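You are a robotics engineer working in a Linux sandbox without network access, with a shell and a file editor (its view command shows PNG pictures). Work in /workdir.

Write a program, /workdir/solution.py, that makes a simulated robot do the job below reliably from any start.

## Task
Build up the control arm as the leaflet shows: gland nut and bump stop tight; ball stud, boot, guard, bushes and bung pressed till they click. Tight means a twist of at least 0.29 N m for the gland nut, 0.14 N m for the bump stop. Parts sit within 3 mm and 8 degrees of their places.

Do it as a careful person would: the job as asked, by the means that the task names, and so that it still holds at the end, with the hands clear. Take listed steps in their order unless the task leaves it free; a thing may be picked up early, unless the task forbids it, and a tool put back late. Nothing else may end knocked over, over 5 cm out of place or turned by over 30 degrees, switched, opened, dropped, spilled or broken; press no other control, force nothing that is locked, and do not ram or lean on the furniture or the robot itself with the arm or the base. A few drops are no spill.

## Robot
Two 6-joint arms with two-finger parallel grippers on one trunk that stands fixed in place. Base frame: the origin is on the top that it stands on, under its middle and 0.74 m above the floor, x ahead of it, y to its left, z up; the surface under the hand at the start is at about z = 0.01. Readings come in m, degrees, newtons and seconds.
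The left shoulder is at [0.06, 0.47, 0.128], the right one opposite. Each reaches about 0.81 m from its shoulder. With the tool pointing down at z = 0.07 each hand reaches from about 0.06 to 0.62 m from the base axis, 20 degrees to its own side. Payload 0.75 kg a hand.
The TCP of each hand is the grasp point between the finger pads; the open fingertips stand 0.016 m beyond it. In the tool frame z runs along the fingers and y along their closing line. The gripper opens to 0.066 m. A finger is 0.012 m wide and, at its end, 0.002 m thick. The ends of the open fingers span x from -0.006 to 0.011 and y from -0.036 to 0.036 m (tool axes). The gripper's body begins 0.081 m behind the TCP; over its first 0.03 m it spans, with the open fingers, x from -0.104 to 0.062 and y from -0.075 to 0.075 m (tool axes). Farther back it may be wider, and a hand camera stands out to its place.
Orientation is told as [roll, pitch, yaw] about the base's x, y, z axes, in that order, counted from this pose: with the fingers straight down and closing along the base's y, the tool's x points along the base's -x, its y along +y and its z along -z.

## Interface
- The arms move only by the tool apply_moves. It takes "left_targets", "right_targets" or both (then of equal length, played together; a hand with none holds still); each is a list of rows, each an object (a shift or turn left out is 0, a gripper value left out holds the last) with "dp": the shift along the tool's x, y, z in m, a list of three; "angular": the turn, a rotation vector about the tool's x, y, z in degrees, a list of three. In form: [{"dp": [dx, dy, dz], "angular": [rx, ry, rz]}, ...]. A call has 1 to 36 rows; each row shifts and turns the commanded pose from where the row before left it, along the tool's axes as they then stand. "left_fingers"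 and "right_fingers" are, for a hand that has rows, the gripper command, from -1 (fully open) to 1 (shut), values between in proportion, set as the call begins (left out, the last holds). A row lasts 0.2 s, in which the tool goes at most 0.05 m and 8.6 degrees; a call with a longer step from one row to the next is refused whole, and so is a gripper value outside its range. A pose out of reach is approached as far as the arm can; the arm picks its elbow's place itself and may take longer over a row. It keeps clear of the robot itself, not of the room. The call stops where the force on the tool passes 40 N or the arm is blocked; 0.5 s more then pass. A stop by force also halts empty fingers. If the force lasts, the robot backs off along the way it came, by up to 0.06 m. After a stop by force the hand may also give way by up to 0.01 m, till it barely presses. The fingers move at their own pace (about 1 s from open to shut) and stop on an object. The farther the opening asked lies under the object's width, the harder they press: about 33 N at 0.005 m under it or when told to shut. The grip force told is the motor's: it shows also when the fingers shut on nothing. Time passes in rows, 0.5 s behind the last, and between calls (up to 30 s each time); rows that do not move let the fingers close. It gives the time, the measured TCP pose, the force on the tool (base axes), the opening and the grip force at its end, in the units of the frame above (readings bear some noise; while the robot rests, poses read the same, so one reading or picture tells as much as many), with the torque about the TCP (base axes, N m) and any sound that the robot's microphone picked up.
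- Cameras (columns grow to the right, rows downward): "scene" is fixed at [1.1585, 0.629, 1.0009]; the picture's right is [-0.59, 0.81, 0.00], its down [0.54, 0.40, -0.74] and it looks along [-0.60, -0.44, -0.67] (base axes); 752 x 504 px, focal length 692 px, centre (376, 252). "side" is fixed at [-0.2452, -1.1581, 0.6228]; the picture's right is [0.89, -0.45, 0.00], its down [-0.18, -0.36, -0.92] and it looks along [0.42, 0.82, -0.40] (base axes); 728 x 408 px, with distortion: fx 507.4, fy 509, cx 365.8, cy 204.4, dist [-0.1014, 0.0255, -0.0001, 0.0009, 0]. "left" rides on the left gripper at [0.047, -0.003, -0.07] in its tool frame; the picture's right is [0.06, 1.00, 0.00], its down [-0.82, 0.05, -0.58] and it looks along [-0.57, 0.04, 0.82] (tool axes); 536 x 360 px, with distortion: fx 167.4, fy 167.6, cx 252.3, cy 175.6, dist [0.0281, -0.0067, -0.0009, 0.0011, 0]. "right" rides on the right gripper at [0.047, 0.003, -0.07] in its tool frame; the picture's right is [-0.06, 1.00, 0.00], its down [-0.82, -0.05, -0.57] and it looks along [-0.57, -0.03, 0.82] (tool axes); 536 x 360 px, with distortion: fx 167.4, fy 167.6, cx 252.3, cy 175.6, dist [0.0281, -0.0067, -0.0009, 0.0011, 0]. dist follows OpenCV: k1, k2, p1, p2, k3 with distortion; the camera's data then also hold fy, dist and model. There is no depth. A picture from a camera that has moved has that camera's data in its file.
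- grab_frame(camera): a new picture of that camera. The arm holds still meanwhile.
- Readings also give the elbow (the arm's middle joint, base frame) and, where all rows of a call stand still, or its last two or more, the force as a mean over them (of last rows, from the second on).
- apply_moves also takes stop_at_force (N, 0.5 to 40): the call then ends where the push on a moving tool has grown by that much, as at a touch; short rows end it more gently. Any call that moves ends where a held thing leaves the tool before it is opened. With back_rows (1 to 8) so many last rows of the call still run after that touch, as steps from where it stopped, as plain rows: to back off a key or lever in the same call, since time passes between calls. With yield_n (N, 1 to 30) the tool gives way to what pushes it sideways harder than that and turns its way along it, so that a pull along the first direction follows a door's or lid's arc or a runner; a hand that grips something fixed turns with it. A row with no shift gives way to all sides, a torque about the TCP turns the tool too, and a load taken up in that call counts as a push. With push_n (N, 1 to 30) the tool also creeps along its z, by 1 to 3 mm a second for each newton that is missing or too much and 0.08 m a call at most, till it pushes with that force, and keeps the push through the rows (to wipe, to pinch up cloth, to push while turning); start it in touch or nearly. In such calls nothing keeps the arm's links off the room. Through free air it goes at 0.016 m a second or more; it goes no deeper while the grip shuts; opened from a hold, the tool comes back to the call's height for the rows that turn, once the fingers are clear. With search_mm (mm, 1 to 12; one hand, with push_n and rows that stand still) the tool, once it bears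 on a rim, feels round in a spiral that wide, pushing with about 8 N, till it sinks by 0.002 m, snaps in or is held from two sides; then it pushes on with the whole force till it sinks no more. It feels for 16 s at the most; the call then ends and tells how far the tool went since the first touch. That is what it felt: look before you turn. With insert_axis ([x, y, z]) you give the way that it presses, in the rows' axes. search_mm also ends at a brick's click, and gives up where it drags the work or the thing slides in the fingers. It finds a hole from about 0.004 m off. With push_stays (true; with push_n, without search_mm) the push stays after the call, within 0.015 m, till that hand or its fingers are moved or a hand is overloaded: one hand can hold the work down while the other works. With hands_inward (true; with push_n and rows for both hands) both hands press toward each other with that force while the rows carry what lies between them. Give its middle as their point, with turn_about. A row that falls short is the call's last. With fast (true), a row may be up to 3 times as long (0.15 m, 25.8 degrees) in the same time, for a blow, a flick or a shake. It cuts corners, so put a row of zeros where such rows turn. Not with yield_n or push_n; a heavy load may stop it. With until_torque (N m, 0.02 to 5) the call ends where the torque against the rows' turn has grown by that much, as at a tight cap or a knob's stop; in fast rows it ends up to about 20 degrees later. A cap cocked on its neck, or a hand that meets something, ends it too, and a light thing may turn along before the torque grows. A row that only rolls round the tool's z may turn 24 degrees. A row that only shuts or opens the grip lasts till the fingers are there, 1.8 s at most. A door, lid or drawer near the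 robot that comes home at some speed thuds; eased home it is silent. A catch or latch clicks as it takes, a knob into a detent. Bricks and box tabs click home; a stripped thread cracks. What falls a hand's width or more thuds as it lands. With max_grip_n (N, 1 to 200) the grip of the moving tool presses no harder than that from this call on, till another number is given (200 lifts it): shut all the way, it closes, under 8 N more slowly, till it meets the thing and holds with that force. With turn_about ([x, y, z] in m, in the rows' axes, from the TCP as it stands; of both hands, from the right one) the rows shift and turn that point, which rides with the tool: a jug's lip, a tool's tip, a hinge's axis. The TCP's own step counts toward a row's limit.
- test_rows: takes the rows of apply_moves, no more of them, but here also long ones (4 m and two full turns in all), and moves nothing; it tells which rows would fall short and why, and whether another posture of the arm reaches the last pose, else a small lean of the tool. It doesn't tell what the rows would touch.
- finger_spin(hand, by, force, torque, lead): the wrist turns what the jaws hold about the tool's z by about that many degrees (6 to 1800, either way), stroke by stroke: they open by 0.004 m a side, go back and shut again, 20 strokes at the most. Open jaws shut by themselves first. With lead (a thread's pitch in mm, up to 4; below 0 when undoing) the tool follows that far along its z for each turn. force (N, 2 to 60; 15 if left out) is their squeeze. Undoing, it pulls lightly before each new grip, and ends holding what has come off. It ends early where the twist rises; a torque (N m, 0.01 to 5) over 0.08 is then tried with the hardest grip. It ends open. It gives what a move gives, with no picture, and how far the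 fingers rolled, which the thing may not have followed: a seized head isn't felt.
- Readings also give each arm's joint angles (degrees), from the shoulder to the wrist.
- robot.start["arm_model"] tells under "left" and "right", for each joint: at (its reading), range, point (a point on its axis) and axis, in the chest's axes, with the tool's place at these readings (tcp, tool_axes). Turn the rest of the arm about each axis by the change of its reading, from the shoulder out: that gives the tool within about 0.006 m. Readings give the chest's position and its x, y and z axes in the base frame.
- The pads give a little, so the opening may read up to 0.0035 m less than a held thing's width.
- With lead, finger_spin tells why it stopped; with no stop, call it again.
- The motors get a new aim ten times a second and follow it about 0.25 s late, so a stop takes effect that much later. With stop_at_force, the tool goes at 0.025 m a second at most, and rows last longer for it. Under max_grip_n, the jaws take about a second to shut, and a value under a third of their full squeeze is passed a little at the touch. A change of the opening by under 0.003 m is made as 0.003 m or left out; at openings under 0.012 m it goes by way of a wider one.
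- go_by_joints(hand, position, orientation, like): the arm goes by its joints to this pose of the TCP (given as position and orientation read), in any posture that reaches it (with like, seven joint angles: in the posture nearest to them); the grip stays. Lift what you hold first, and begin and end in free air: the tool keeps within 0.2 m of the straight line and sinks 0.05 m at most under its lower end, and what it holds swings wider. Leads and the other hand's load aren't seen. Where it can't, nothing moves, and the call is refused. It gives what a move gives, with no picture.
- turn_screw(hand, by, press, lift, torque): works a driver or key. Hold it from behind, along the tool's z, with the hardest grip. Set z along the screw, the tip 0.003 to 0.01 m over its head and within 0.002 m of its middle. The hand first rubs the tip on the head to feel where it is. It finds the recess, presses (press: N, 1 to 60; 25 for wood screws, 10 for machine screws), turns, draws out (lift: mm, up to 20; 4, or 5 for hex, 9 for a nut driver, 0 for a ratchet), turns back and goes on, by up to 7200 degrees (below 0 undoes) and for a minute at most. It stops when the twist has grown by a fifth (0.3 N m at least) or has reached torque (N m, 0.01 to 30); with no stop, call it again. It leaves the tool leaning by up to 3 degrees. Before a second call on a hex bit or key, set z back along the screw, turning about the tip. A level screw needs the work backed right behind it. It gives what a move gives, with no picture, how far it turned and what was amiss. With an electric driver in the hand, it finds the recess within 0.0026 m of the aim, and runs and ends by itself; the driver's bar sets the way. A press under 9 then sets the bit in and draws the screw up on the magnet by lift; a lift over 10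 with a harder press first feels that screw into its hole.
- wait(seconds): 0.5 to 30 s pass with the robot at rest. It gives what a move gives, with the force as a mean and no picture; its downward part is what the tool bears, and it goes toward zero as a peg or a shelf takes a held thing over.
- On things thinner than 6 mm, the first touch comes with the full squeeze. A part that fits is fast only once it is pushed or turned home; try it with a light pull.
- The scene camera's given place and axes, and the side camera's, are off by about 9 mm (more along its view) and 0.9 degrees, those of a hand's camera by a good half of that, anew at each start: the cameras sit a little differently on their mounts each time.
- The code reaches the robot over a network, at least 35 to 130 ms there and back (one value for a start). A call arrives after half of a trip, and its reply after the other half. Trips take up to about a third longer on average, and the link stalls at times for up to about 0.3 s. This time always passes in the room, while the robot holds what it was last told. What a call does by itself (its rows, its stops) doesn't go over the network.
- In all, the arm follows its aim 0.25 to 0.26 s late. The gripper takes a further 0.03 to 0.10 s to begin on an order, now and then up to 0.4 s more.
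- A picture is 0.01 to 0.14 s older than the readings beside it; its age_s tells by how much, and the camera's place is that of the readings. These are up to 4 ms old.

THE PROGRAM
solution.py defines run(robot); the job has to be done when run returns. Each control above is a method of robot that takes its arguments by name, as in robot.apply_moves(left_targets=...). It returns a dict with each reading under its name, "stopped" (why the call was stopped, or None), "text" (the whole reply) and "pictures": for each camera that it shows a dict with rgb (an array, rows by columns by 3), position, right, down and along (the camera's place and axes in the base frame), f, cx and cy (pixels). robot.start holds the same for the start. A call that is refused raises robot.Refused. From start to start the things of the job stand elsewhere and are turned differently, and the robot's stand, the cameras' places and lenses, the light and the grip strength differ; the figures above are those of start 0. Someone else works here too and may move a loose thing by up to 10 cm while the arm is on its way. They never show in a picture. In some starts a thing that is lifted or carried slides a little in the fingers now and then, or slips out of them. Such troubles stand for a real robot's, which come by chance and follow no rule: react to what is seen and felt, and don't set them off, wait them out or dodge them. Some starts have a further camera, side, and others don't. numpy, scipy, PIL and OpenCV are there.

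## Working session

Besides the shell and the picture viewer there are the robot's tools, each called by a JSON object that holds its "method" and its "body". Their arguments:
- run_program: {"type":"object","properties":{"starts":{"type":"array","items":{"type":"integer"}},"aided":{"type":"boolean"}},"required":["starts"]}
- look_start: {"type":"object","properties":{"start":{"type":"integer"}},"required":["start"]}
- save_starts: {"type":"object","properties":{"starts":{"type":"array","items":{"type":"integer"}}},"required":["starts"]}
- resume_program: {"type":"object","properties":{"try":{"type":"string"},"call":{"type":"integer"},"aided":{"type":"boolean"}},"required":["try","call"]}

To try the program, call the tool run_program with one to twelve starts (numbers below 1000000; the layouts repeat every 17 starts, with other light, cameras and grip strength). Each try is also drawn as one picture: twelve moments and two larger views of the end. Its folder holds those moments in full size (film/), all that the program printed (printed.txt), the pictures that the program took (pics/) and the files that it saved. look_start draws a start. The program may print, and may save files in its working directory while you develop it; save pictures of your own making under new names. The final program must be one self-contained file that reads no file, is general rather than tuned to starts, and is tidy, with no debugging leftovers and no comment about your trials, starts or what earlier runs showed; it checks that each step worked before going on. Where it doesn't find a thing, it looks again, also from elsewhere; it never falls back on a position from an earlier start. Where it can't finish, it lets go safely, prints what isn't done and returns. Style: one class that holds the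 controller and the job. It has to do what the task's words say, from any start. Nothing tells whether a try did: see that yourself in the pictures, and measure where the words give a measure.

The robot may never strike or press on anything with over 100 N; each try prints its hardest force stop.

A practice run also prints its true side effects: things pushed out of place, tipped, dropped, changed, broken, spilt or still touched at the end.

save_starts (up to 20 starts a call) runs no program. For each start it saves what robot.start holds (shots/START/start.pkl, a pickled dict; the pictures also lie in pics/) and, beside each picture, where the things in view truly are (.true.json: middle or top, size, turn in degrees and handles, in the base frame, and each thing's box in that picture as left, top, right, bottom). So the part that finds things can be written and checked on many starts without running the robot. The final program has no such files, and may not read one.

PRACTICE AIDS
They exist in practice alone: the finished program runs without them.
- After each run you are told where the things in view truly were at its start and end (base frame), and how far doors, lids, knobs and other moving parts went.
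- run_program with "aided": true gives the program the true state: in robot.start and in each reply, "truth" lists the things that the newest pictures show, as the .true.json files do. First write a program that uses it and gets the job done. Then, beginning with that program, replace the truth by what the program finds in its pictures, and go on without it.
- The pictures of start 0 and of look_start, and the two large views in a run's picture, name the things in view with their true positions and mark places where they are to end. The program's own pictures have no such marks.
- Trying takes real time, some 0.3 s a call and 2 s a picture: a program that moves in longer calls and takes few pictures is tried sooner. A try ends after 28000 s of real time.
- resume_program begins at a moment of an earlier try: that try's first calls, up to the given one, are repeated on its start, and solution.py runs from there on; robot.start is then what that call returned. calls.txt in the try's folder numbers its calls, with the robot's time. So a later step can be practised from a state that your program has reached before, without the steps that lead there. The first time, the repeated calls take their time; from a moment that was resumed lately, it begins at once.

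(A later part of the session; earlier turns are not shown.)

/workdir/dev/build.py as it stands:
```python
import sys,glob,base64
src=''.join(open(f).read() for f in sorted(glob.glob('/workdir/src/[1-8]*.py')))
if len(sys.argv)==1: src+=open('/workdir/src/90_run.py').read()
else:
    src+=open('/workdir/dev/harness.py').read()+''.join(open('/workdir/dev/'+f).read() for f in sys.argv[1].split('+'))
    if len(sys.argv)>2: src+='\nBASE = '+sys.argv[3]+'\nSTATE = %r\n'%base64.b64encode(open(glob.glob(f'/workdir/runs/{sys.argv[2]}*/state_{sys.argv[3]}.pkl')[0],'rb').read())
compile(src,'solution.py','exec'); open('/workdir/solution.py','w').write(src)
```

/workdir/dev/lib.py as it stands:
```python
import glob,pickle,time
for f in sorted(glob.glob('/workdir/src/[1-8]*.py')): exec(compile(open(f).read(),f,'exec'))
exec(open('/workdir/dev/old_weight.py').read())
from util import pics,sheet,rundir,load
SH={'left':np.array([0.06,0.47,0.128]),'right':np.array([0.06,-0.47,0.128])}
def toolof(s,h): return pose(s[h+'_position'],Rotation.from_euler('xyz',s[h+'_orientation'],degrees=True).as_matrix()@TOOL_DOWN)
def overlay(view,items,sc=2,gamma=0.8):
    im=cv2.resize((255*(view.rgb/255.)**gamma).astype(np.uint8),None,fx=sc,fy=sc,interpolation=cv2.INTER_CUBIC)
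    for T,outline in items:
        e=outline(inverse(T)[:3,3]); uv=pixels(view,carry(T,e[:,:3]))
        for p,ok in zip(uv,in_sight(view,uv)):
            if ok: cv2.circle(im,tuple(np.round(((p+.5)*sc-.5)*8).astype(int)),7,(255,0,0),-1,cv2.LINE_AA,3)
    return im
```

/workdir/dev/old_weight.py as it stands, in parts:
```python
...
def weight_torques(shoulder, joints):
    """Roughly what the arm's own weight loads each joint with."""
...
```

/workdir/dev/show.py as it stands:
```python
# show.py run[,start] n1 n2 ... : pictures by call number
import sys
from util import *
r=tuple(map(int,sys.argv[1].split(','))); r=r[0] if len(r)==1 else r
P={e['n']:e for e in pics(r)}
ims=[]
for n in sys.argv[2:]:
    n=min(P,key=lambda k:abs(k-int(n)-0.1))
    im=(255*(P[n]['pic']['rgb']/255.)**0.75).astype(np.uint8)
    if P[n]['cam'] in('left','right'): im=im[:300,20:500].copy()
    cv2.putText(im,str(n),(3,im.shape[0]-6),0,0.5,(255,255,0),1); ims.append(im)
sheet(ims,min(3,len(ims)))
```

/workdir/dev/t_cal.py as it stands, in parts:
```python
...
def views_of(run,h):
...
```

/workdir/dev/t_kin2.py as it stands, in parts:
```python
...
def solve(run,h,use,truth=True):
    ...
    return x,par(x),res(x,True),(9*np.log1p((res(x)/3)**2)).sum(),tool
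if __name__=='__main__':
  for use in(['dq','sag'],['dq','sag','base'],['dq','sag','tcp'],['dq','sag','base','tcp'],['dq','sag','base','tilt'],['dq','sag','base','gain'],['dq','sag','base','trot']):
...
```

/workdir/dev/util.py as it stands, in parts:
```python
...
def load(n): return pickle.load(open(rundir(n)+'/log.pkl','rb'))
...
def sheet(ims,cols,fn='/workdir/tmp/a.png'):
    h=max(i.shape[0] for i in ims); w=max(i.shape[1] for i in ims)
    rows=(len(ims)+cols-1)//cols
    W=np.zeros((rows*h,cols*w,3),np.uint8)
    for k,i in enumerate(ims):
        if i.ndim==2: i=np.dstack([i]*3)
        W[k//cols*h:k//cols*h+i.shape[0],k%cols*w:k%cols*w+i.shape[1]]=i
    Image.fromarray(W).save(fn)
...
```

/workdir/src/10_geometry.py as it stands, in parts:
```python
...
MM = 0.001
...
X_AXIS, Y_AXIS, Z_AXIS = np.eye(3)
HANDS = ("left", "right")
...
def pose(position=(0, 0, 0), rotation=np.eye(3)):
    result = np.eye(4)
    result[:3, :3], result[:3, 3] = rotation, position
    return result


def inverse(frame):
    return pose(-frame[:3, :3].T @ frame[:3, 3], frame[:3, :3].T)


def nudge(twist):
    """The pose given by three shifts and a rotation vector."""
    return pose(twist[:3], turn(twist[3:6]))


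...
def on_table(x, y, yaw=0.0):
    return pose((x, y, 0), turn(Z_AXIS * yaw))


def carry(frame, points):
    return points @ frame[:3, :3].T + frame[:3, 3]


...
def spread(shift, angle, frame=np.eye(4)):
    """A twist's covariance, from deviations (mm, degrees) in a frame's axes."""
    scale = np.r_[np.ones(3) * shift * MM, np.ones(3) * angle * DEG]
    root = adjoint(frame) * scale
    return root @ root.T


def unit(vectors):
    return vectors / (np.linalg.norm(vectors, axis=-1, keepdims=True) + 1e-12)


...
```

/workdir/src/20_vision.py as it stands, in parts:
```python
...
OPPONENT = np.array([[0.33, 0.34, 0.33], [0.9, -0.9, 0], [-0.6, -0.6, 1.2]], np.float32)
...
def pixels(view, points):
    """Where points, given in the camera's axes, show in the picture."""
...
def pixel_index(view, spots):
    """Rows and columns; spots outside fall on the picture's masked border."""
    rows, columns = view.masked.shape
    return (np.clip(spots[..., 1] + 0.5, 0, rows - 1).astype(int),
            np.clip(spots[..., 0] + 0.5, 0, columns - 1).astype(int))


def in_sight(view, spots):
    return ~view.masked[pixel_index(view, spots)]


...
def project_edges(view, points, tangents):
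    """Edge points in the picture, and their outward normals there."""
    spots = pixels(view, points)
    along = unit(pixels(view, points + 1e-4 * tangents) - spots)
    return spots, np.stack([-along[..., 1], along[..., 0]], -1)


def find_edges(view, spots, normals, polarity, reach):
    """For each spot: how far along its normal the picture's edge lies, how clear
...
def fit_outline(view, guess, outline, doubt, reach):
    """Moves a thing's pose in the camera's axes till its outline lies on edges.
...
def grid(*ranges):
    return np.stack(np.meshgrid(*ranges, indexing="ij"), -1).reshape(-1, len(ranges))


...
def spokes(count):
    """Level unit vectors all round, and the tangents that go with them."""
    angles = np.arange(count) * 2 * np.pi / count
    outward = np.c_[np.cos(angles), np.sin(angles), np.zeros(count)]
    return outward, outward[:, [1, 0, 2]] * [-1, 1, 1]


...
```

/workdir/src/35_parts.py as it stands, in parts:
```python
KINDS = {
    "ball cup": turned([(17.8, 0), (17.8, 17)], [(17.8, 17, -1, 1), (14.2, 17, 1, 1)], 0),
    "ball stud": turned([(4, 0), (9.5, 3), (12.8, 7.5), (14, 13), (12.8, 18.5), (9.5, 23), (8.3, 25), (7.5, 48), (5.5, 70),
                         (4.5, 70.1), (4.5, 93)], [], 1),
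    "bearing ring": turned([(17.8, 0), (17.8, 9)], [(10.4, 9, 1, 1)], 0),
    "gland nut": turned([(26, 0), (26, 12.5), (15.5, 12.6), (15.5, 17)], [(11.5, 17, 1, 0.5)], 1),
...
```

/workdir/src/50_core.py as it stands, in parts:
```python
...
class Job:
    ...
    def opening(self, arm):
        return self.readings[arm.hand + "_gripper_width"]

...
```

```bash
cd /workdir && cat runs/010*/out.txt | grep -v '^right_\|^chest\|^left_' | sed 's/array//g; s/  */ /g'
```

```text
[330 467s] over tip [-61.5 -80.6 69.8 -0.2 0.1] w 27.9 0.0 F [-1.2, 0.4, 1.7] [-0.02, 0.04, -0.03] {}
[332 470s] 15 [(([260., -35., 46.]), 0)]
[332 470s] push tip [-60.7 -79.6 69.1 0.2 0.7] w 29.2 2.8 F [-2.4, -6.5, 14.3] [-0.28, 0.1, 0.02] {}
[334 473s] 22 [(([260., -35., 45.]), 0)]
[334 473s] push tip [-61.2 -79.7 68.3 0.3 0.9] w 29.6 3.7 F [-3.5, -8.2, 22.4] [-0.58, 0.25, 0.03] {'heard': 'snap'}
[335 474s] still tip [-61.2 -79.7 68.3 0.3 1. ] w 29.6 3.9 F [-4.3, -7.8, 22.8] [-0.58, 0.23, 0.02] {}
[336 475s] still tip [-61.2 -79.7 68.3 0.3 1. ] w 29.6 4.5 F [-2.4, -8.5, 23.1] [-0.56, 0.26, 0.0] {}
[338 476s] [(([260., -35., 45.]), 0)]
[342 481s] bush sleeve seen-true [ 1.9 -0.7 -0.6 -0.1 -0. ] 0.94 124
[344 482s] bush sleeve seen-true [ 2.2 -0.5 -1.5 -0.1 -0. ] 0.85 117
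[347 485s] grasp err [ 0.5 -0.4 0.6 -0. 0.1 0.2]
[348 486s] shut tip [ 141.5 -235.4 28. -0.1 0.1] w 17.0 27.4 F [1.2, 1.1, 4.8] [-0.14, 0.06, 0.03] {}
[350 488s] inhand [ 2. 0.2 44. 0. 0.1] -> [ 2.5 -0.1 42.6 2.8 0.7] 0.86 81 world [ 460.35 -193.33 59.42] [(([ 459., -193., 58.]), 2), (([ 403., -332., 24.]), 0)]
[351 489s] CHECKPOINT 351 sleeve held
[356 494s] local [-1. -0.4 -0.6 0.1 0.1] 0.72 165
[358 496s] over [ 1.1 -2. 71.5 0.1 0. ]
[359 497s] 64 [ 0.9 0.3 64.8 -0.2 0. ] [0.2, -0.7, 0.5] {}
[360 498s] 55 [ 0.7 -0.1 55.1 -0.2 -0. ] [1.0, 0.7, 2.0] {}
[361 500s] 45 [ 0.4 0.3 46.3 -0.4 -0.1] [0.6, -1.1, 5.2] {}
[362 500s] relaxed tip [ 63.3 -150.8 72.1 -2.5 0.8] w 17.0 26.8 F [2.2, 0.7, 3.2] [0.01, -0.07, 0.03] {}
[365 503s] released [(([ 385., -105., 46.]), 0), (([ 403., -332., 24.]), 0)]
[369 507s] bush sleeve seen-true [ 1. -0.7 -0.7 -0.1 0. ] 0.94 124
[371 509s] bush sleeve seen-true [ 1.1 -0.6 -1.3 -0.1 0. ] 0.92 126
[375 513s] grasp err [ 0.2 0.9 0.9 -0.2 0.1 0.1]
[376 514s] shut tip [ 79.7 -378.2 28.7 -0. 0.1] w 17.0 27.0 F [0.8, 0.0, 2.8] [-0.06, -0.04, 0.01] {}
[378 515s] inhand [ 2.3 0.1 44.7 -0. 0.1] -> [ 2.5 -0.1 45.2 0.6 0.3] 0.97 92 world [ 399.31 -334.6 62.47] [(([ 385., -105., 46.]), 0), (([ 398., -334., 63.]), 2)]
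[379 516s] CHECKPOINT 379 sleeve held
[384 523s] local [-0.1 -0.3 0.6 0.3 -0.2] 0.72 233
[386 525s] over [ 0.4 0.3 71.2 0.3 -0.1]
[387 526s] 64 [ 0.5 -0.2 63.7 -0. -0.3] [0.9, 0.5, 2.1] {}
[388 527s] 55 [ 0.6 -0.4 56.4 -0.1 -0.4] [0.6, 1.0, 1.4] {}
[389 528s] 45 [ 0.7 -0.5 44.8 0.1 -0.1] [0.6, 0.7, 0.8] {}
[389 528s] relaxed tip [-61.4 -80.9 74.6 -1. 0.5] w 17.0 26.6 F [0.6, 0.7, 0.8] [-0.09, 0.02, 0.0] {}
[392 530s] released [(([ 385., -105., 46.]), 0), (([260., -35., 46.]), 0)]
[397 536s] over tip [-63.6 -80. 71.1 0. -0.1] w 11.9 0.1 F [-0.4, -0.1, 2.8] [-0.08, 0.04, 0.01] {}
[399 539s] 5 [(([ 385., -105., 46.]), 0), (([260., -35., 46.]), 0)]
[399 539s] push tip [-63.4 -79.7 71.1 0.1 -0. ] w 11.9 0.0 F [-0.5, -0.6, 5.7] [-0.07, 0.06, 0.01] {}
[401 542s] 15 [(([ 385., -105., 46.]), 0), (([260., -35., 46.]), 1)]
[401 542s] push tip [-63.2 -79. 71. 0.2 0.2] w 12.6 2.5 F [-1.6, -3.7, 15.5] [-0.32, 0.17, 0.04] {}
[402 543s] still tip [-63.2 -79. 71. 0.2 0.2] w 12.6 2.0 F [-2.4, -3.3, 16.5] [-0.33, 0.13, 0.05] {}
[403 544s] still tip [-63.2 -79. 71. 0.2 0.3] w 12.6 2.7 F [-1.1, -2.8, 16.4] [-0.3, 0.15, 0.0] {}
[405 545s] [(([ 385., -105., 46.]), 0), (([260., -35., 46.]), 0)]
[409 550s] bump stop seen-true [ 2.1 1. 0.6 -0. -0. ] 0.7 66
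[411 551s] bump stop seen-true [1.5 1.3 1.3 0. 0. ] 0.68 60
[414 555s] grasp err [-0.7 -0.5 -0.4 0.1 -0.2 0.1]
[415 556s] shut tip [ -80.2 -408.9 3.2 0.2 0. ] w 32.6 26.8 F [0.9, 0.0, 2.5] [0.04, 0.06, 0.0] {}
[417 558s] inhand [ 3.1 0. 19.2 -0.2 -0.1] -> [ 4.2 0. 18.6 0.1 -0. ] 0.71 40 world [ 237.24 -367.04 65.45] [(([ 237., -368., 65.]), 1)]
[418 559s] CHECKPOINT 418 stop held
[421 563s] local [-0. -2.3 -8.1 0.3 1.2] 0.67 265
[422 564s] over [ 21.9 -77.7 153. -0.7 -0.6]
[423 565s] 61 [ 20.7 -76.3 149.2 -0.6 -0.4] [-0.3, 0.5, -0.6] {'right hand out of reach, approached as far as the arm can': 'row 1 (row 1: the arm is stretched; short by 0.003 m and 0.0 degrees)'}
[425 566s] 5 [ 20. -76.9 129.2 0.2 1.2] [(([303., 29., 141.]), 3)]
[425 566s] push tip [-17.5 -16. 125.2 -0.6 -2.5] w 32.6 27.2 F [0.6, 1.5, -1.6] [-0.06, 0.09, 0.0] {'right hand out of reach, approached as far as the arm can': 'row 4 (row 4: joint 3 at its end (1 is at the shoulder); short by 0.0 m and 0.0 degrees)'}
[425 566s] CHECKPOINT 425 stop on
[427 590s] spin tip [-15. -9.5 121. -0.1 -1.5] w 0.0 21.5 F [3.8, 7.7, 1.8] [-0.06, 0.07, 0.03] {'stopped': 'the grip shut on nothing', 'fingers rolled': 130.0, 'strokes': 2}
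[427 590s] [{'name': 'bump stop', 'centre': [0.274, -0.175, 0.016], 'size': [0.034, 0.034, 0.04], 'yaw': -164.0, 'tilt': 111, 'foot_top_z': [-0.013, 0.044]}]
[427 590s] relaxed tip [-15. -9.5 121. -0.1 -1.5] w 0.0 21.5 F [3.8, 7.7, 1.8] [-0.06, 0.07, 0.03] {'stopped': 'the grip shut on nothing', 'fingers rolled': 130.0, 'strokes': 2}
[430 592s] released [(([ 274., -175., 16.]), 111)]
[431 593s] CHECKPOINT 431 stop in
[434 599s] drain bung seen-true [ 1.9 2.5 -1. -0. -0. ] 0.87 45
[436 601s] drain bung seen-true [ 1.5 3. -2. 0. -0. ] 1.0 53
[440 604s] grasp err [-0.6 -0.4 0.6 0.3 -0.3 0.5]
[441 606s] shut tip [-179.2 -175.9 10.1 0.4 0.4] w 21.4 27.1 F [0.5, 0.8, 4.3] [-0.09, -0.03, -0.01] {}
[443 607s] inhand [ 3.4 0.7 26. -0.5 -0.3] -> [ 4. 0.1 28.7 -1.8 -0.3] 1.0 30 world [ 143.48 -135.99 48.62] [(([ 141., -139., 51.]), 2)]
[444 608s] CHECKPOINT 444 bung held
[448 614s] local [ 0.1 -0.8 -0.1 -0.2 -0.1] 0.68 153
[450 616s] over [ 0.8 0.1 65.5 0.1 0.1]
[451 617s] 58 [ 1. 0.3 59.5 -0. -0.1] [1.3, 0.9, 2.3] {}
[452 618s] 55 [ 0.9 0.3 55.9 -0.1 -0.3] [3.1, 3.6, 8.9] {}
[454 620s] 5 [ 0.9 0.2 55.9 -0.1 -0.3] [(([337., -25., 68.]), 2)]
[454 620s] push tip [ 16.8 -70.8 68.5 2. 0. ] w 21.4 26.9 F [2.5, 3.3, 5.8] [-0.06, 0.01, -0.01] {}
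[456 623s] 10 [ 0.9 0.3 55. -0.2 -0.4] [(([337., -25., 67.]), 2)]
[456 623s] push tip [ 16.9 -70.8 67.6 2.1 0.2] w 21.4 27.2 F [2.2, 0.1, 12.0] [-0.13, 0.09, 0.01] {}
[458 626s] 15 [ 1.1 0.6 50.5 -0.4 -0.7] [(([337., -25., 63.]), 2)]
[458 626s] push tip [ 17.1 -70.5 63.1 2.3 0.5] w 21.4 26.9 F [-2.6, -4.2, 17.6] [-0.33, 0.24, 0.02] {'heard': 'snap'}
[459 627s] relaxed tip [ 17.1 -70.6 63.2 2.3 0.5] w 21.4 27.0 F [-1.0, -0.4, 2.8] [0.11, 0.01, -0.02] {}
[462 629s] released [(([337., -25., 63.]), 1)]
[464 633s] CHECKPOINT 464 done
[464 633s] cpu 2
```

```bash
cd /workdir
cd dev && cat > layouts.py <<'EOF'
import json,glob
from util import *
FIX={}
def things(s):
    T={}
    for f in glob.glob(f'/workdir/shots/{s}/pics/*.true.json'):
        for t in json.load(open(f))['things']: T[t['name'],tuple(t['centre'])]=t
    return list(T.values())
if __name__=='__main__':
  ims=[]
  for s in range(17):
    im=np.full((290,480,3),255,np.uint8); px=lambda p:(int(240-p[1]*330),int(275-p[0]*330))
    for y in(.47,-.47): cv2.circle(im,px((.06,y)),33,(0,0,0),1); cv2.circle(im,px((.06,y)),int(.56*330),(200,200,200),1)
    for t in things(s):
        c=np.array(t['centre'][:2])
        if t['name'] in('leaflet','parts bin'):
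            a=np.radians(t['yaw']); R=np.array([[np.cos(a),-np.sin(a)],[np.sin(a),np.cos(a)]])
            cv2.polylines(im,[np.array([px(c+R@(np.array(k)*t['size'][:2])/2) for k in((1,1),(1,-1),(-1,-1),(-1,1))])],True,(0,0,255))
        else:
            cv2.circle(im,px(c),int(t['size'][0]*165),(255,0,0),-1); cv2.putText(im,t['name'].split()[-1][:4],px(c+[0,-.025]),0,.35,(0,0,0))
    cv2.putText(im,str(s),(5,20),0,.6,(0,0,0)); cv2.rectangle(im,(0,0),(479,289),(0,0,0)); ims.append(im)
  sheet(ims,4)
EOF
python3 layouts.py
```

```text
(no output)
```

View /workdir/tmp/a.png

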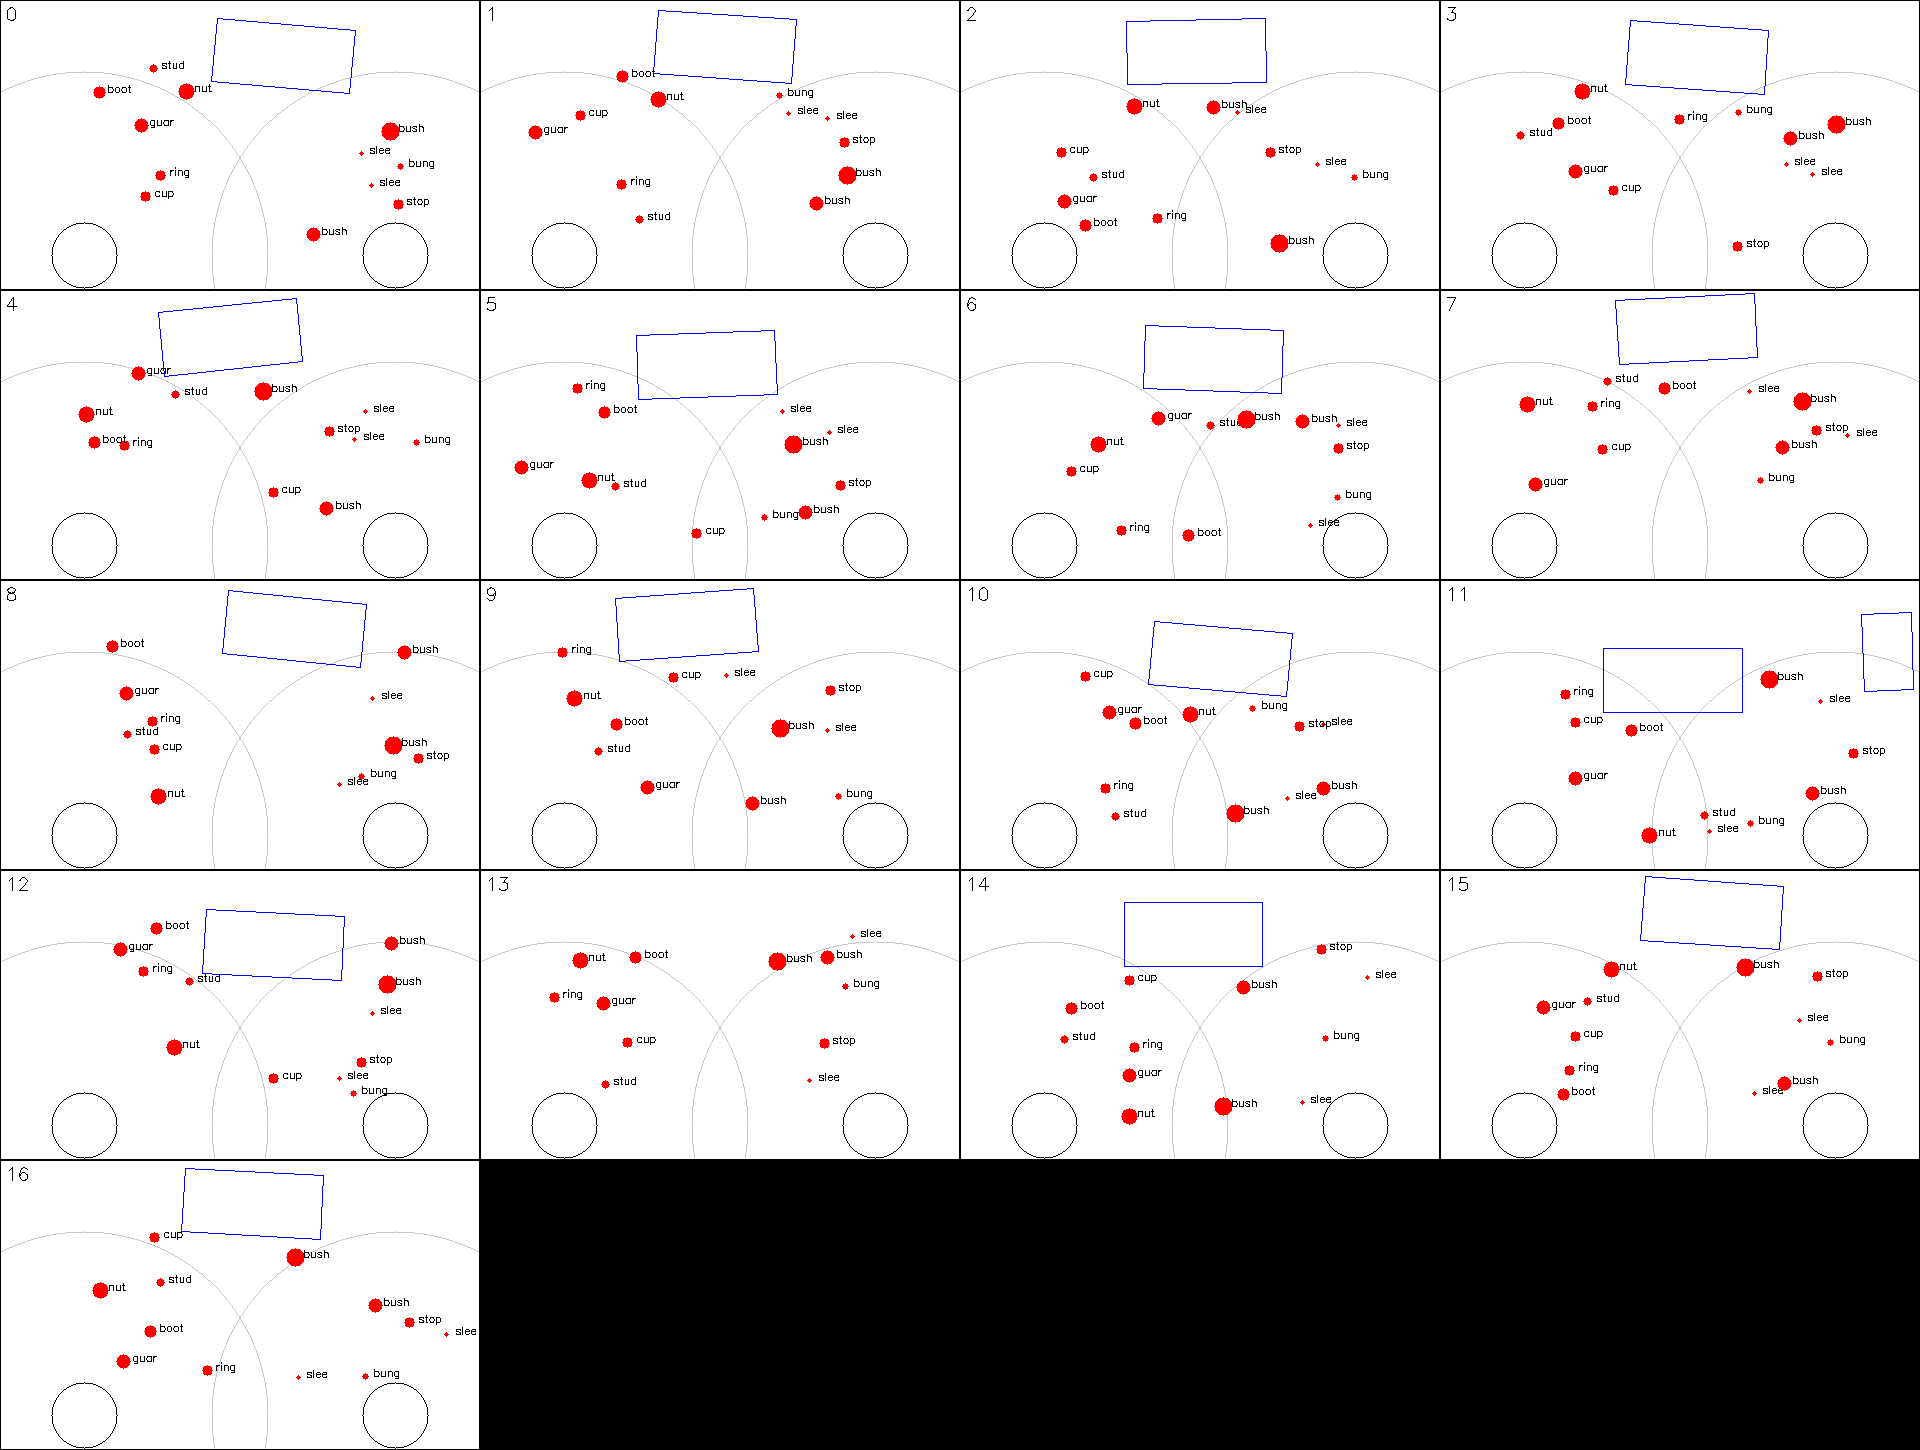

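View /workdir/runs/010_start5/film.png

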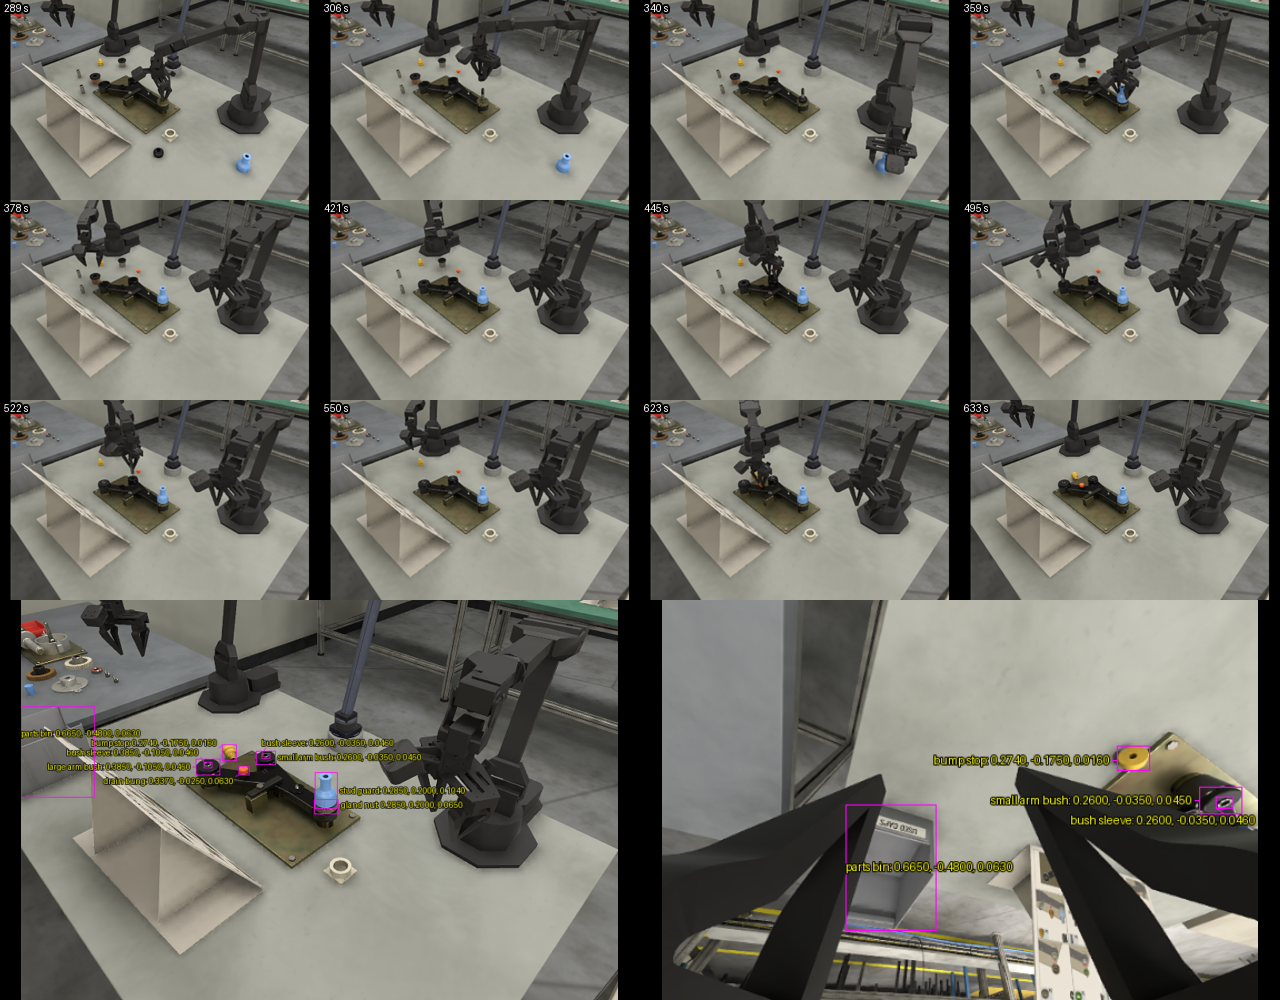

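```bash
cd /workdir/dev && cat > data.py <<'EOF'
# offline: calibrated views of the data runs (best-fit model that uses the truth)
from t_cal import *
import os
if not os.path.exists('/workdir/tmp/cams.pkl'):
    import t_kin2 as K
    out={}
    for run in K.SOL:
        for h in HANDS:
            x,a,r,c,tool=K.solve(run,h,['dq','sag','base','tilt']); M=inverse(nudge(x[4:10]))@K.C[run,h]['M']
            out[run,h]=([tool(a,v.q,weight_torques(SH[h],v.q))@M for v in views_of(run,h)[0]],on_table(*(K.SOL[run][0]+x[:3])))
    pickle.dump(out,open('/workdir/tmp/cams.pkl','wb'))
CAMS=pickle.load(open('/workdir/tmp/cams.pkl','rb')); RUNS=list(dict.fromkeys(k[0] for k in CAMS))
def calibrated(run,h):
    V=views_of(run,h)[0]
    for v,c in zip(V,CAMS[run,h][0]): v.camera=c
    return [v for v in V if abs(v.q[3])<2]
def crop(v,im,c,sc,w=60,hh=70):
    uv=pixels(v,carry(inverse(v.camera),np.array(c))).astype(int)
    return np.pad(im,((hh*sc,hh*sc),(w*sc,w*sc),(0,0)))[uv[1]*sc:(uv[1]+2*hh)*sc,uv[0]*sc:(uv[0]+2*w)*sc]
EOF
cat > t_col.py <<'EOF'
from data import *
PT={'ball cup':(16,16),'ball stud':(1,82),'bearing ring':(14,6),'gland nut':(21,8),'joint boot':(13,10),'stud guard':(17,18),'large arm bush':(22,41),'small arm bush':(19,41),'bush sleeve':(1.5,48),'bump stop':(9,12),'drain bung':(6,15)}
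D={k:[] for k in PT}; tab=[]; cr={k:[] for k in PT}
for run in RUNS[2:]:
  for h in HANDS:
    for i,v in enumerate(calibrated(run,h)[:11]):
        uv=pixels(v,carry(inverse(v.camera),grid(np.arange(0.1,0.6,0.02),np.arange(-0.6,0.6,0.02),[0]))); uv=uv[in_sight(v,uv)]
        T=np.median(v.rgb[pixel_index(v,uv)],0); T2=np.median(v.rgb[~v.masked],0); tab.append(np.r_[T,T2/T])
        for t in v.truth:
            if t['name'] not in PT: continue
            r,z=PT[t['name']]; p=carry(inverse(v.camera)@on_table(*t['centre'][:2]),(spokes(8)[0]*r+z*Z_AXIS)*MM); uv=pixels(v,p)
            if not in_sight(v,uv).all() or np.linalg.norm(p[0])>0.45: continue
            c=np.log((v.rgb[pixel_index(v,uv)]+12)/(T+12)); D[t['name']]+=list(np.c_[c.mean(1),c[:,0]-c[:,1],c[:,2]-c[:,1]])
            if i in(1,2,3,9): cr[t['name']].append(crop(v,cv2.resize(v.rgb.astype(np.uint8),None,fx=2,fy=2,interpolation=cv2.INTER_CUBIC),t['centre'],2,24,24))
print(np.percentile(tab,[2,50,98],axis=0))
for k,d in D.items(): print(k,len(d)//8,np.percentile(d,[3,50,97],axis=0).T.round(2).tolist())
sheet([cr[k][i*len(cr[k])//16] for k in PT for i in range(16)],16)
EOF
python3 t_col.py
```

```text
[[131.     131.52   116.       0.7539   0.7405   0.7212]
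 [168.     169.     155.       0.9881   0.9853   0.9837]
 [212.74   216.     205.48     1.0985   1.1097   1.1146]]
ball cup 42 [[0.01, 0.23, 0.4], [-0.01, 0.01, 0.03], [0.01, 0.03, 0.06]]
ball stud 55 [[-1.43, -0.96, -0.38], [-0.02, 0.03, 0.06], [-0.05, -0.0, 0.06]]
bearing ring 50 [[-0.91, -0.28, -0.1], [-0.49, -0.37, -0.29], [-1.19, -0.78, -0.53]]
gland nut 50 [[-0.9, -0.49, 0.39], [0.01, 0.05, 0.07], [-0.3, -0.24, 0.01]]
joint boot 46 [[-2.55, -1.29, -0.72], [-0.04, 0.02, 0.07], [-0.04, 0.04, 0.1]]
stud guard 43 [[-0.36, -0.02, 0.2], [-0.31, -0.28, -0.22], [0.23, 0.31, 0.35]]
large arm bush 45 [[-1.41, -1.11, -0.61], [-0.0, 0.02, 0.05], [-0.01, 0.05, 0.08]]
small arm bush 45 [[-1.45, -1.04, -0.7], [-0.01, 0.02, 0.06], [-0.02, 0.04, 0.07]]
bush sleeve 100 [[-2.7, -1.98, -0.14], [-0.03, 0.04, 0.2], [-0.3, -0.07, 0.06]]
bump stop 39 [[-0.86, -0.3, 0.03], [0.11, 0.19, 0.25], [-1.13, -0.76, -0.59]]
drain bung 42 [[-0.56, -0.17, -0.01], [0.39, 0.55, 0.74], [-0.5, -0.32, -0.2]]
```

View /workdir/tmp/a.png

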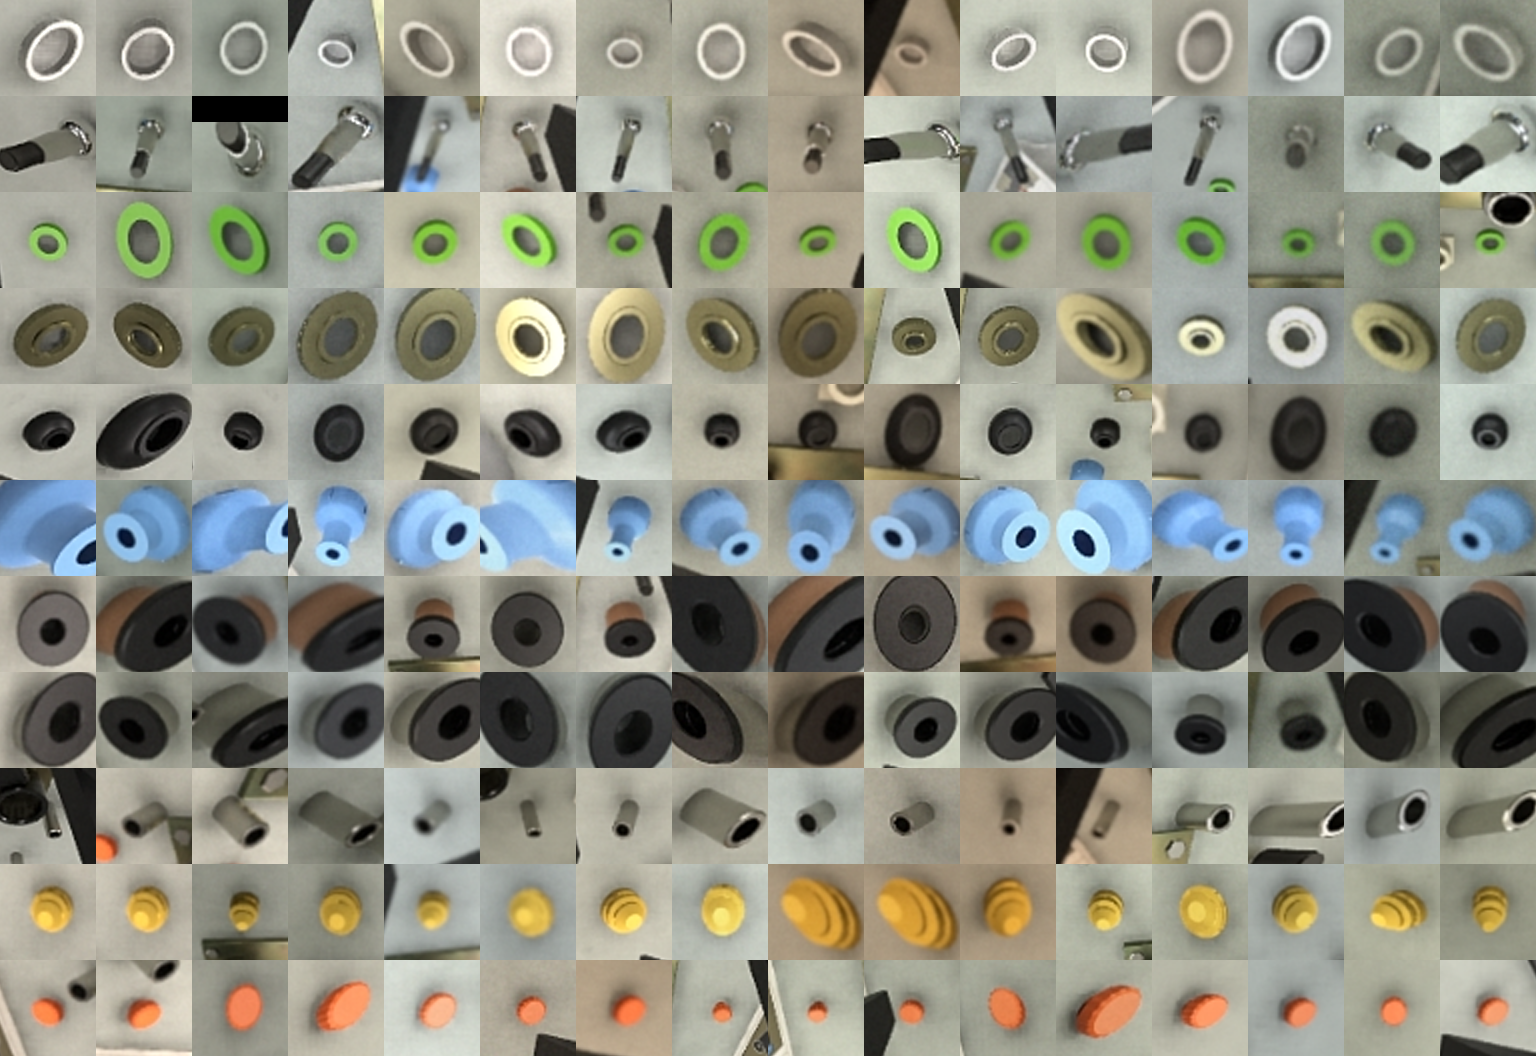

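```bash
cd /workdir/dev && cat > t_ref.py <<'EOF'
from data import *
import collections,sys
if not os.path.exists('../tmp/crops.pkl'):
    S=[]
    for run in RUNS:
      for h in HANDS:
        hs=[]
        for v in calibrated(run,h):
            c=np.log(np.median(v.rgb[~v.masked],0)+12); hs.append([c[0]-c[1],c[2]-c[1]])
            for t in v.truth:
                if t['name'] not in KINDS: continue
                p=carry(inverse(v.camera),np.array(t['centre'])); uv=pixels(v,p)
                if np.linalg.norm(p)>0.27 or not in_sight(v,uv) or v.tag=='finger': continue
                x0,y0=np.maximum(uv.astype(int)-80,0); sl=np.s_[y0:y0+160,x0:x0+160]
                m=v.masked[sl].copy(); m[:2]=m[-2:]=m[:,:2]=m[:,-2:]=True
                S.append((t,SimpleNamespace(rgb=v.rgb[sl].astype(np.uint8),masked=m,focal=v.focal,centre=v.centre-[x0,y0],lens=v.lens,camera=v.camera)))
        if run[1] in(1,2): print(np.array(hs).round(2).tolist())
    pickle.dump(S,open('../tmp/crops.pkl','wb'))
S=pickle.load(open('../tmp/crops.pkl','rb'))
for name,kind in KINDS.items():
    if len(sys.argv)>1 and not any(a in name for a in sys.argv[1:]): continue
    G=collections.defaultdict(list); sup=[]; dz=[]
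    o=partial(turned_outline,kind)
    for t,v in S:
        if t['name']!=name: continue
        v.image=v.rgb.astype(np.float32)@OPPONENT.T
        f=fit_outline(v,inverse(v.camera)@on_table(*t['centre'][:2]),o,spread([.7,.7,.1],.01),3)
        if f.seen<0.9: continue
        sup.append(f.support)
        if np.linalg.norm(f.pose[:3,3])<0.2: dz.append((v.camera@fit_outline(v,f.pose,o,spread(8,.01),3).pose)[2,3]*1e3)
        e=o(inverse(f.pose)[:3,3]); P=carry(f.pose,e[:,:3]); sp,n=project_edges(v,P,e[:,3:6]@f.pose[:3,:3].T)
        off,cl,ri=find_edges(v,sp,n,e[:,7]*0,2.5)
        for a,b,c,d,p in zip(e,off,cl,ri,P): G[round(a[2]*1e3/3)*3,round(np.hypot(*a[:2])*1e3)].append((b*p[2]/167*1e3*unit(p)[2],c,d))
    if not sup: continue
    print(name,len(sup),'support',np.percentile(sup,[5,50]).round(2),'dz',np.percentile(dz,[20,50,80]).round(1))
    print('   ',' '.join(f'z{k[0]}r{k[1]}:{np.median(g[g[:,1]>.3,0]):+.1f}/{g[:,1].mean():.1f}/{np.average(g[:,2],weights=g[:,1]+1e-6):+.1f}' for k in sorted(G) for g in [np.array(G[k])] if len(g)>30))
EOF
python3 t_ref.py
```

```text
[[0.0, -0.05000000074505806], [0.0, -0.05999999865889549], [0.009999999776482582, -0.05999999865889549], [0.019999999552965164, -0.09000000357627869], [0.009999999776482582, -0.05999999865889549], [0.019999999552965164, -0.07999999821186066], [0.0, -0.05999999865889549], [0.009999999776482582, -0.05999999865889549], [0.019999999552965164, -0.07999999821186066], [0.009999999776482582, -0.05999999865889549], [0.009999999776482582, -0.05999999865889549], [0.0, -0.05999999865889549], [0.0, -0.05999999865889549], [0.0, -0.05999999865889549]]
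[[0.029999999329447746, -0.07999999821186066], [0.029999999329447746, -0.07999999821186066], [0.029999999329447746, -0.07999999821186066], [0.029999999329447746, -0.07999999821186066], [0.029999999329447746, -0.09000000357627869], [0.029999999329447746, -0.09000000357627869], [0.029999999329447746, -0.07000000029802322], [0.029999999329447746, -0.07999999821186066], [0.03999999910593033, -0.10000000149011612], [0.03999999910593033, -0.10000000149011612], [0.029999999329447746, -0.07999999821186066], [0.029999999329447746, -0.07999999821186066], [0.019999999552965164, -0.07999999821186066], [0.029999999329447746, -0.09000000357627869]]
[[-0.03999999910593033, -0.07000000029802322], [-0.03999999910593033, -0.07000000029802322], [-0.03999999910593033, -0.07999999821186066], [-0.03999999910593033, -0.10000000149011612], [-0.03999999910593033, -0.07999999821186066], [-0.029999999329447746, -0.10999999940395355], [-0.029999999329447746, -0.10000000149011612], [-0.03999999910593033, -0.09000000357627869], [-0.029999999329447746, -0.10000000149011612], [-0.03999999910593033, -0.07999999821186066], [-0.03999999910593033, -0.07000000029802322], [-0.05000000074505806, -0.07999999821186066], [-0.05000000074505806, -0.07000000029802322], [-0.05000000074505806, -0.07999999821186066]]
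[[0.0, -0.07000000029802322], [0.0, -0.07999999821186066], [-0.009999999776482582, -0.07999999821186066], [0.009999999776482582, -0.09000000357627869], [0.0, -0.09000000357627869], [0.009999999776482582, -0.09000000357627869], [0.0, -0.10000000149011612], [0.0, -0.09000000357627869], [0.0, -0.10000000149011612], [0.009999999776482582, -0.07000000029802322], [0.0, -0.05999999865889549], [-0.009999999776482582, -0.05000000074505806], [-0.009999999776482582, -0.029999999329447746], [-0.009999999776482582, -0.03999999910593033]]
ball cup 9 support [0.39 0.84] dz [-1.3 -0.6  0. ]
    z0r18:-0.4/0.5/-0.1 z18r14:-0.2/0.9/+1.0 z18r18:+0.1/0.8/-0.9
ball stud 10 support [0.48 0.52] dz [0.3 0.9 1.4]
    z3r10:-0.3/0.7/-0.6 z6r13:-0.2/0.5/-0.6 z12r14:-0.5/0.4/+0.8 z18r13:-0.8/0.7/+0.9 z69r6:+0.4/0.9/+0.9 z93r5:+0.1/0.9/+0.9
bearing ring 12 support [0.93 0.99] dz [-0.7 -0.6  0.8]
    z0r18:-0.2/0.9/+0.6 z9r10:+0.1/1.0/+0.7 z9r18:+0.0/0.9/+0.2
gland nut 8 support [0.73 0.79] dz [-0.2 -0.2 -0.2]
    z0r26:-0.2/0.9/+0.9 z12r26:-0.2/0.9/+0.9 z18r11:-0.2/0.9/+0.9 z18r12:-0.1/0.9/+0.9 z18r16:-0.3/0.6/+0.0
joint boot 12 support [0.78 0.91] dz [0.4 0.8 1.3]
    z0r18:-0.1/1.0/+1.0 z12r20:-0.1/1.0/+1.0 z18r17:+0.1/1.0/+1.0 z24r11:+0.2/0.8/+0.7 z24r12:+0.1/0.8/+0.7
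stud guard 10 support [0.43 0.57] dz [1.2 3.4 5.6]
    z0r22:+0.6/0.9/+0.2 z24r22:-0.1/0.9/-0.3 z30r18:-0.7/0.6/-0.1 z63r13:-0.2/0.7/-0.6 z66r5:+0.3/1.0/+1.0 z66r13:+0.7/0.8/-0.4
large arm bush 11 support [0.57 0.74] dz [-3.1 -2.  -1.3]
    z0r23:-0.6/0.8/+0.7 z36r28:-0.2/1.0/+0.9 z45r9:+0.4/0.9/+0.9 z45r28:-0.8/1.0/+1.0
small arm bush 9 support [0.54 0.81] dz [-3.5 -1.9 -0.8]
    z0r19:-0.6/0.7/+1.0 z36r24:-0.2/1.0/+1.0 z45r9:+0.4/1.0/+1.0 z45r24:-0.7/0.9/+0.8
bush sleeve 29 support [0.76 0.87] dz [-3.8 -2.3 -1. ]
    z0r9:-0.5/0.8/+1.0 z3r9:-0.1/0.7/+1.0 z6r9:-0.1/0.7/+1.0 z9r9:-0.2/0.7/+1.0 z12r9:-0.2/0.7/+1.0 z15r9:-0.2/0.8/+1.0 z18r9:-0.2/0.7/+0.9 z21r9:-0.1/0.8/+0.9 z24r9:-0.1/0.8/+0.8 z27r9:-0.2/0.8/+0.9 z30r9:-0.2/0.8/+0.8 z33r9:-0.2/0.9/+0.9 z36r9:-0.2/0.8/+0.9 z39r9:-0.2/0.8/+0.8 z42r9:-0.1/0.8/+0.7 z45r9:-0.1/0.8/+0.5 z48r6:-0.2/1.0/+1.0 z48r9:-0.3/0.8/+0.4
bump stop 7 support [0.58 0.6 ] dz [1.6 2.8 4. ]
    z0r17:-0.1/0.9/+0.4 z9r17:+0.1/0.9/+0.1 z15r15:+0.3/0.8/-0.1 z21r15:+0.7/0.9/-0.1 z27r11:+1.3/0.4/+0.2 z39r6:+0.2/0.9/-0.2
drain bung 13 support [0.54 0.81] dz [-7.1 -4.6 -2.4]
    z0r7:-1.0/1.0/+0.7 z9r12:-0.2/0.9/+0.2 z12r12:-0.4/1.0/+0.5 z15r12:-0.3/1.0/+0.5 z18r12:-0.3/0.9/+0.2 z21r11:-0.8/0.9/+0.1 z21r12:-0.8/0.9/+0.0
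```

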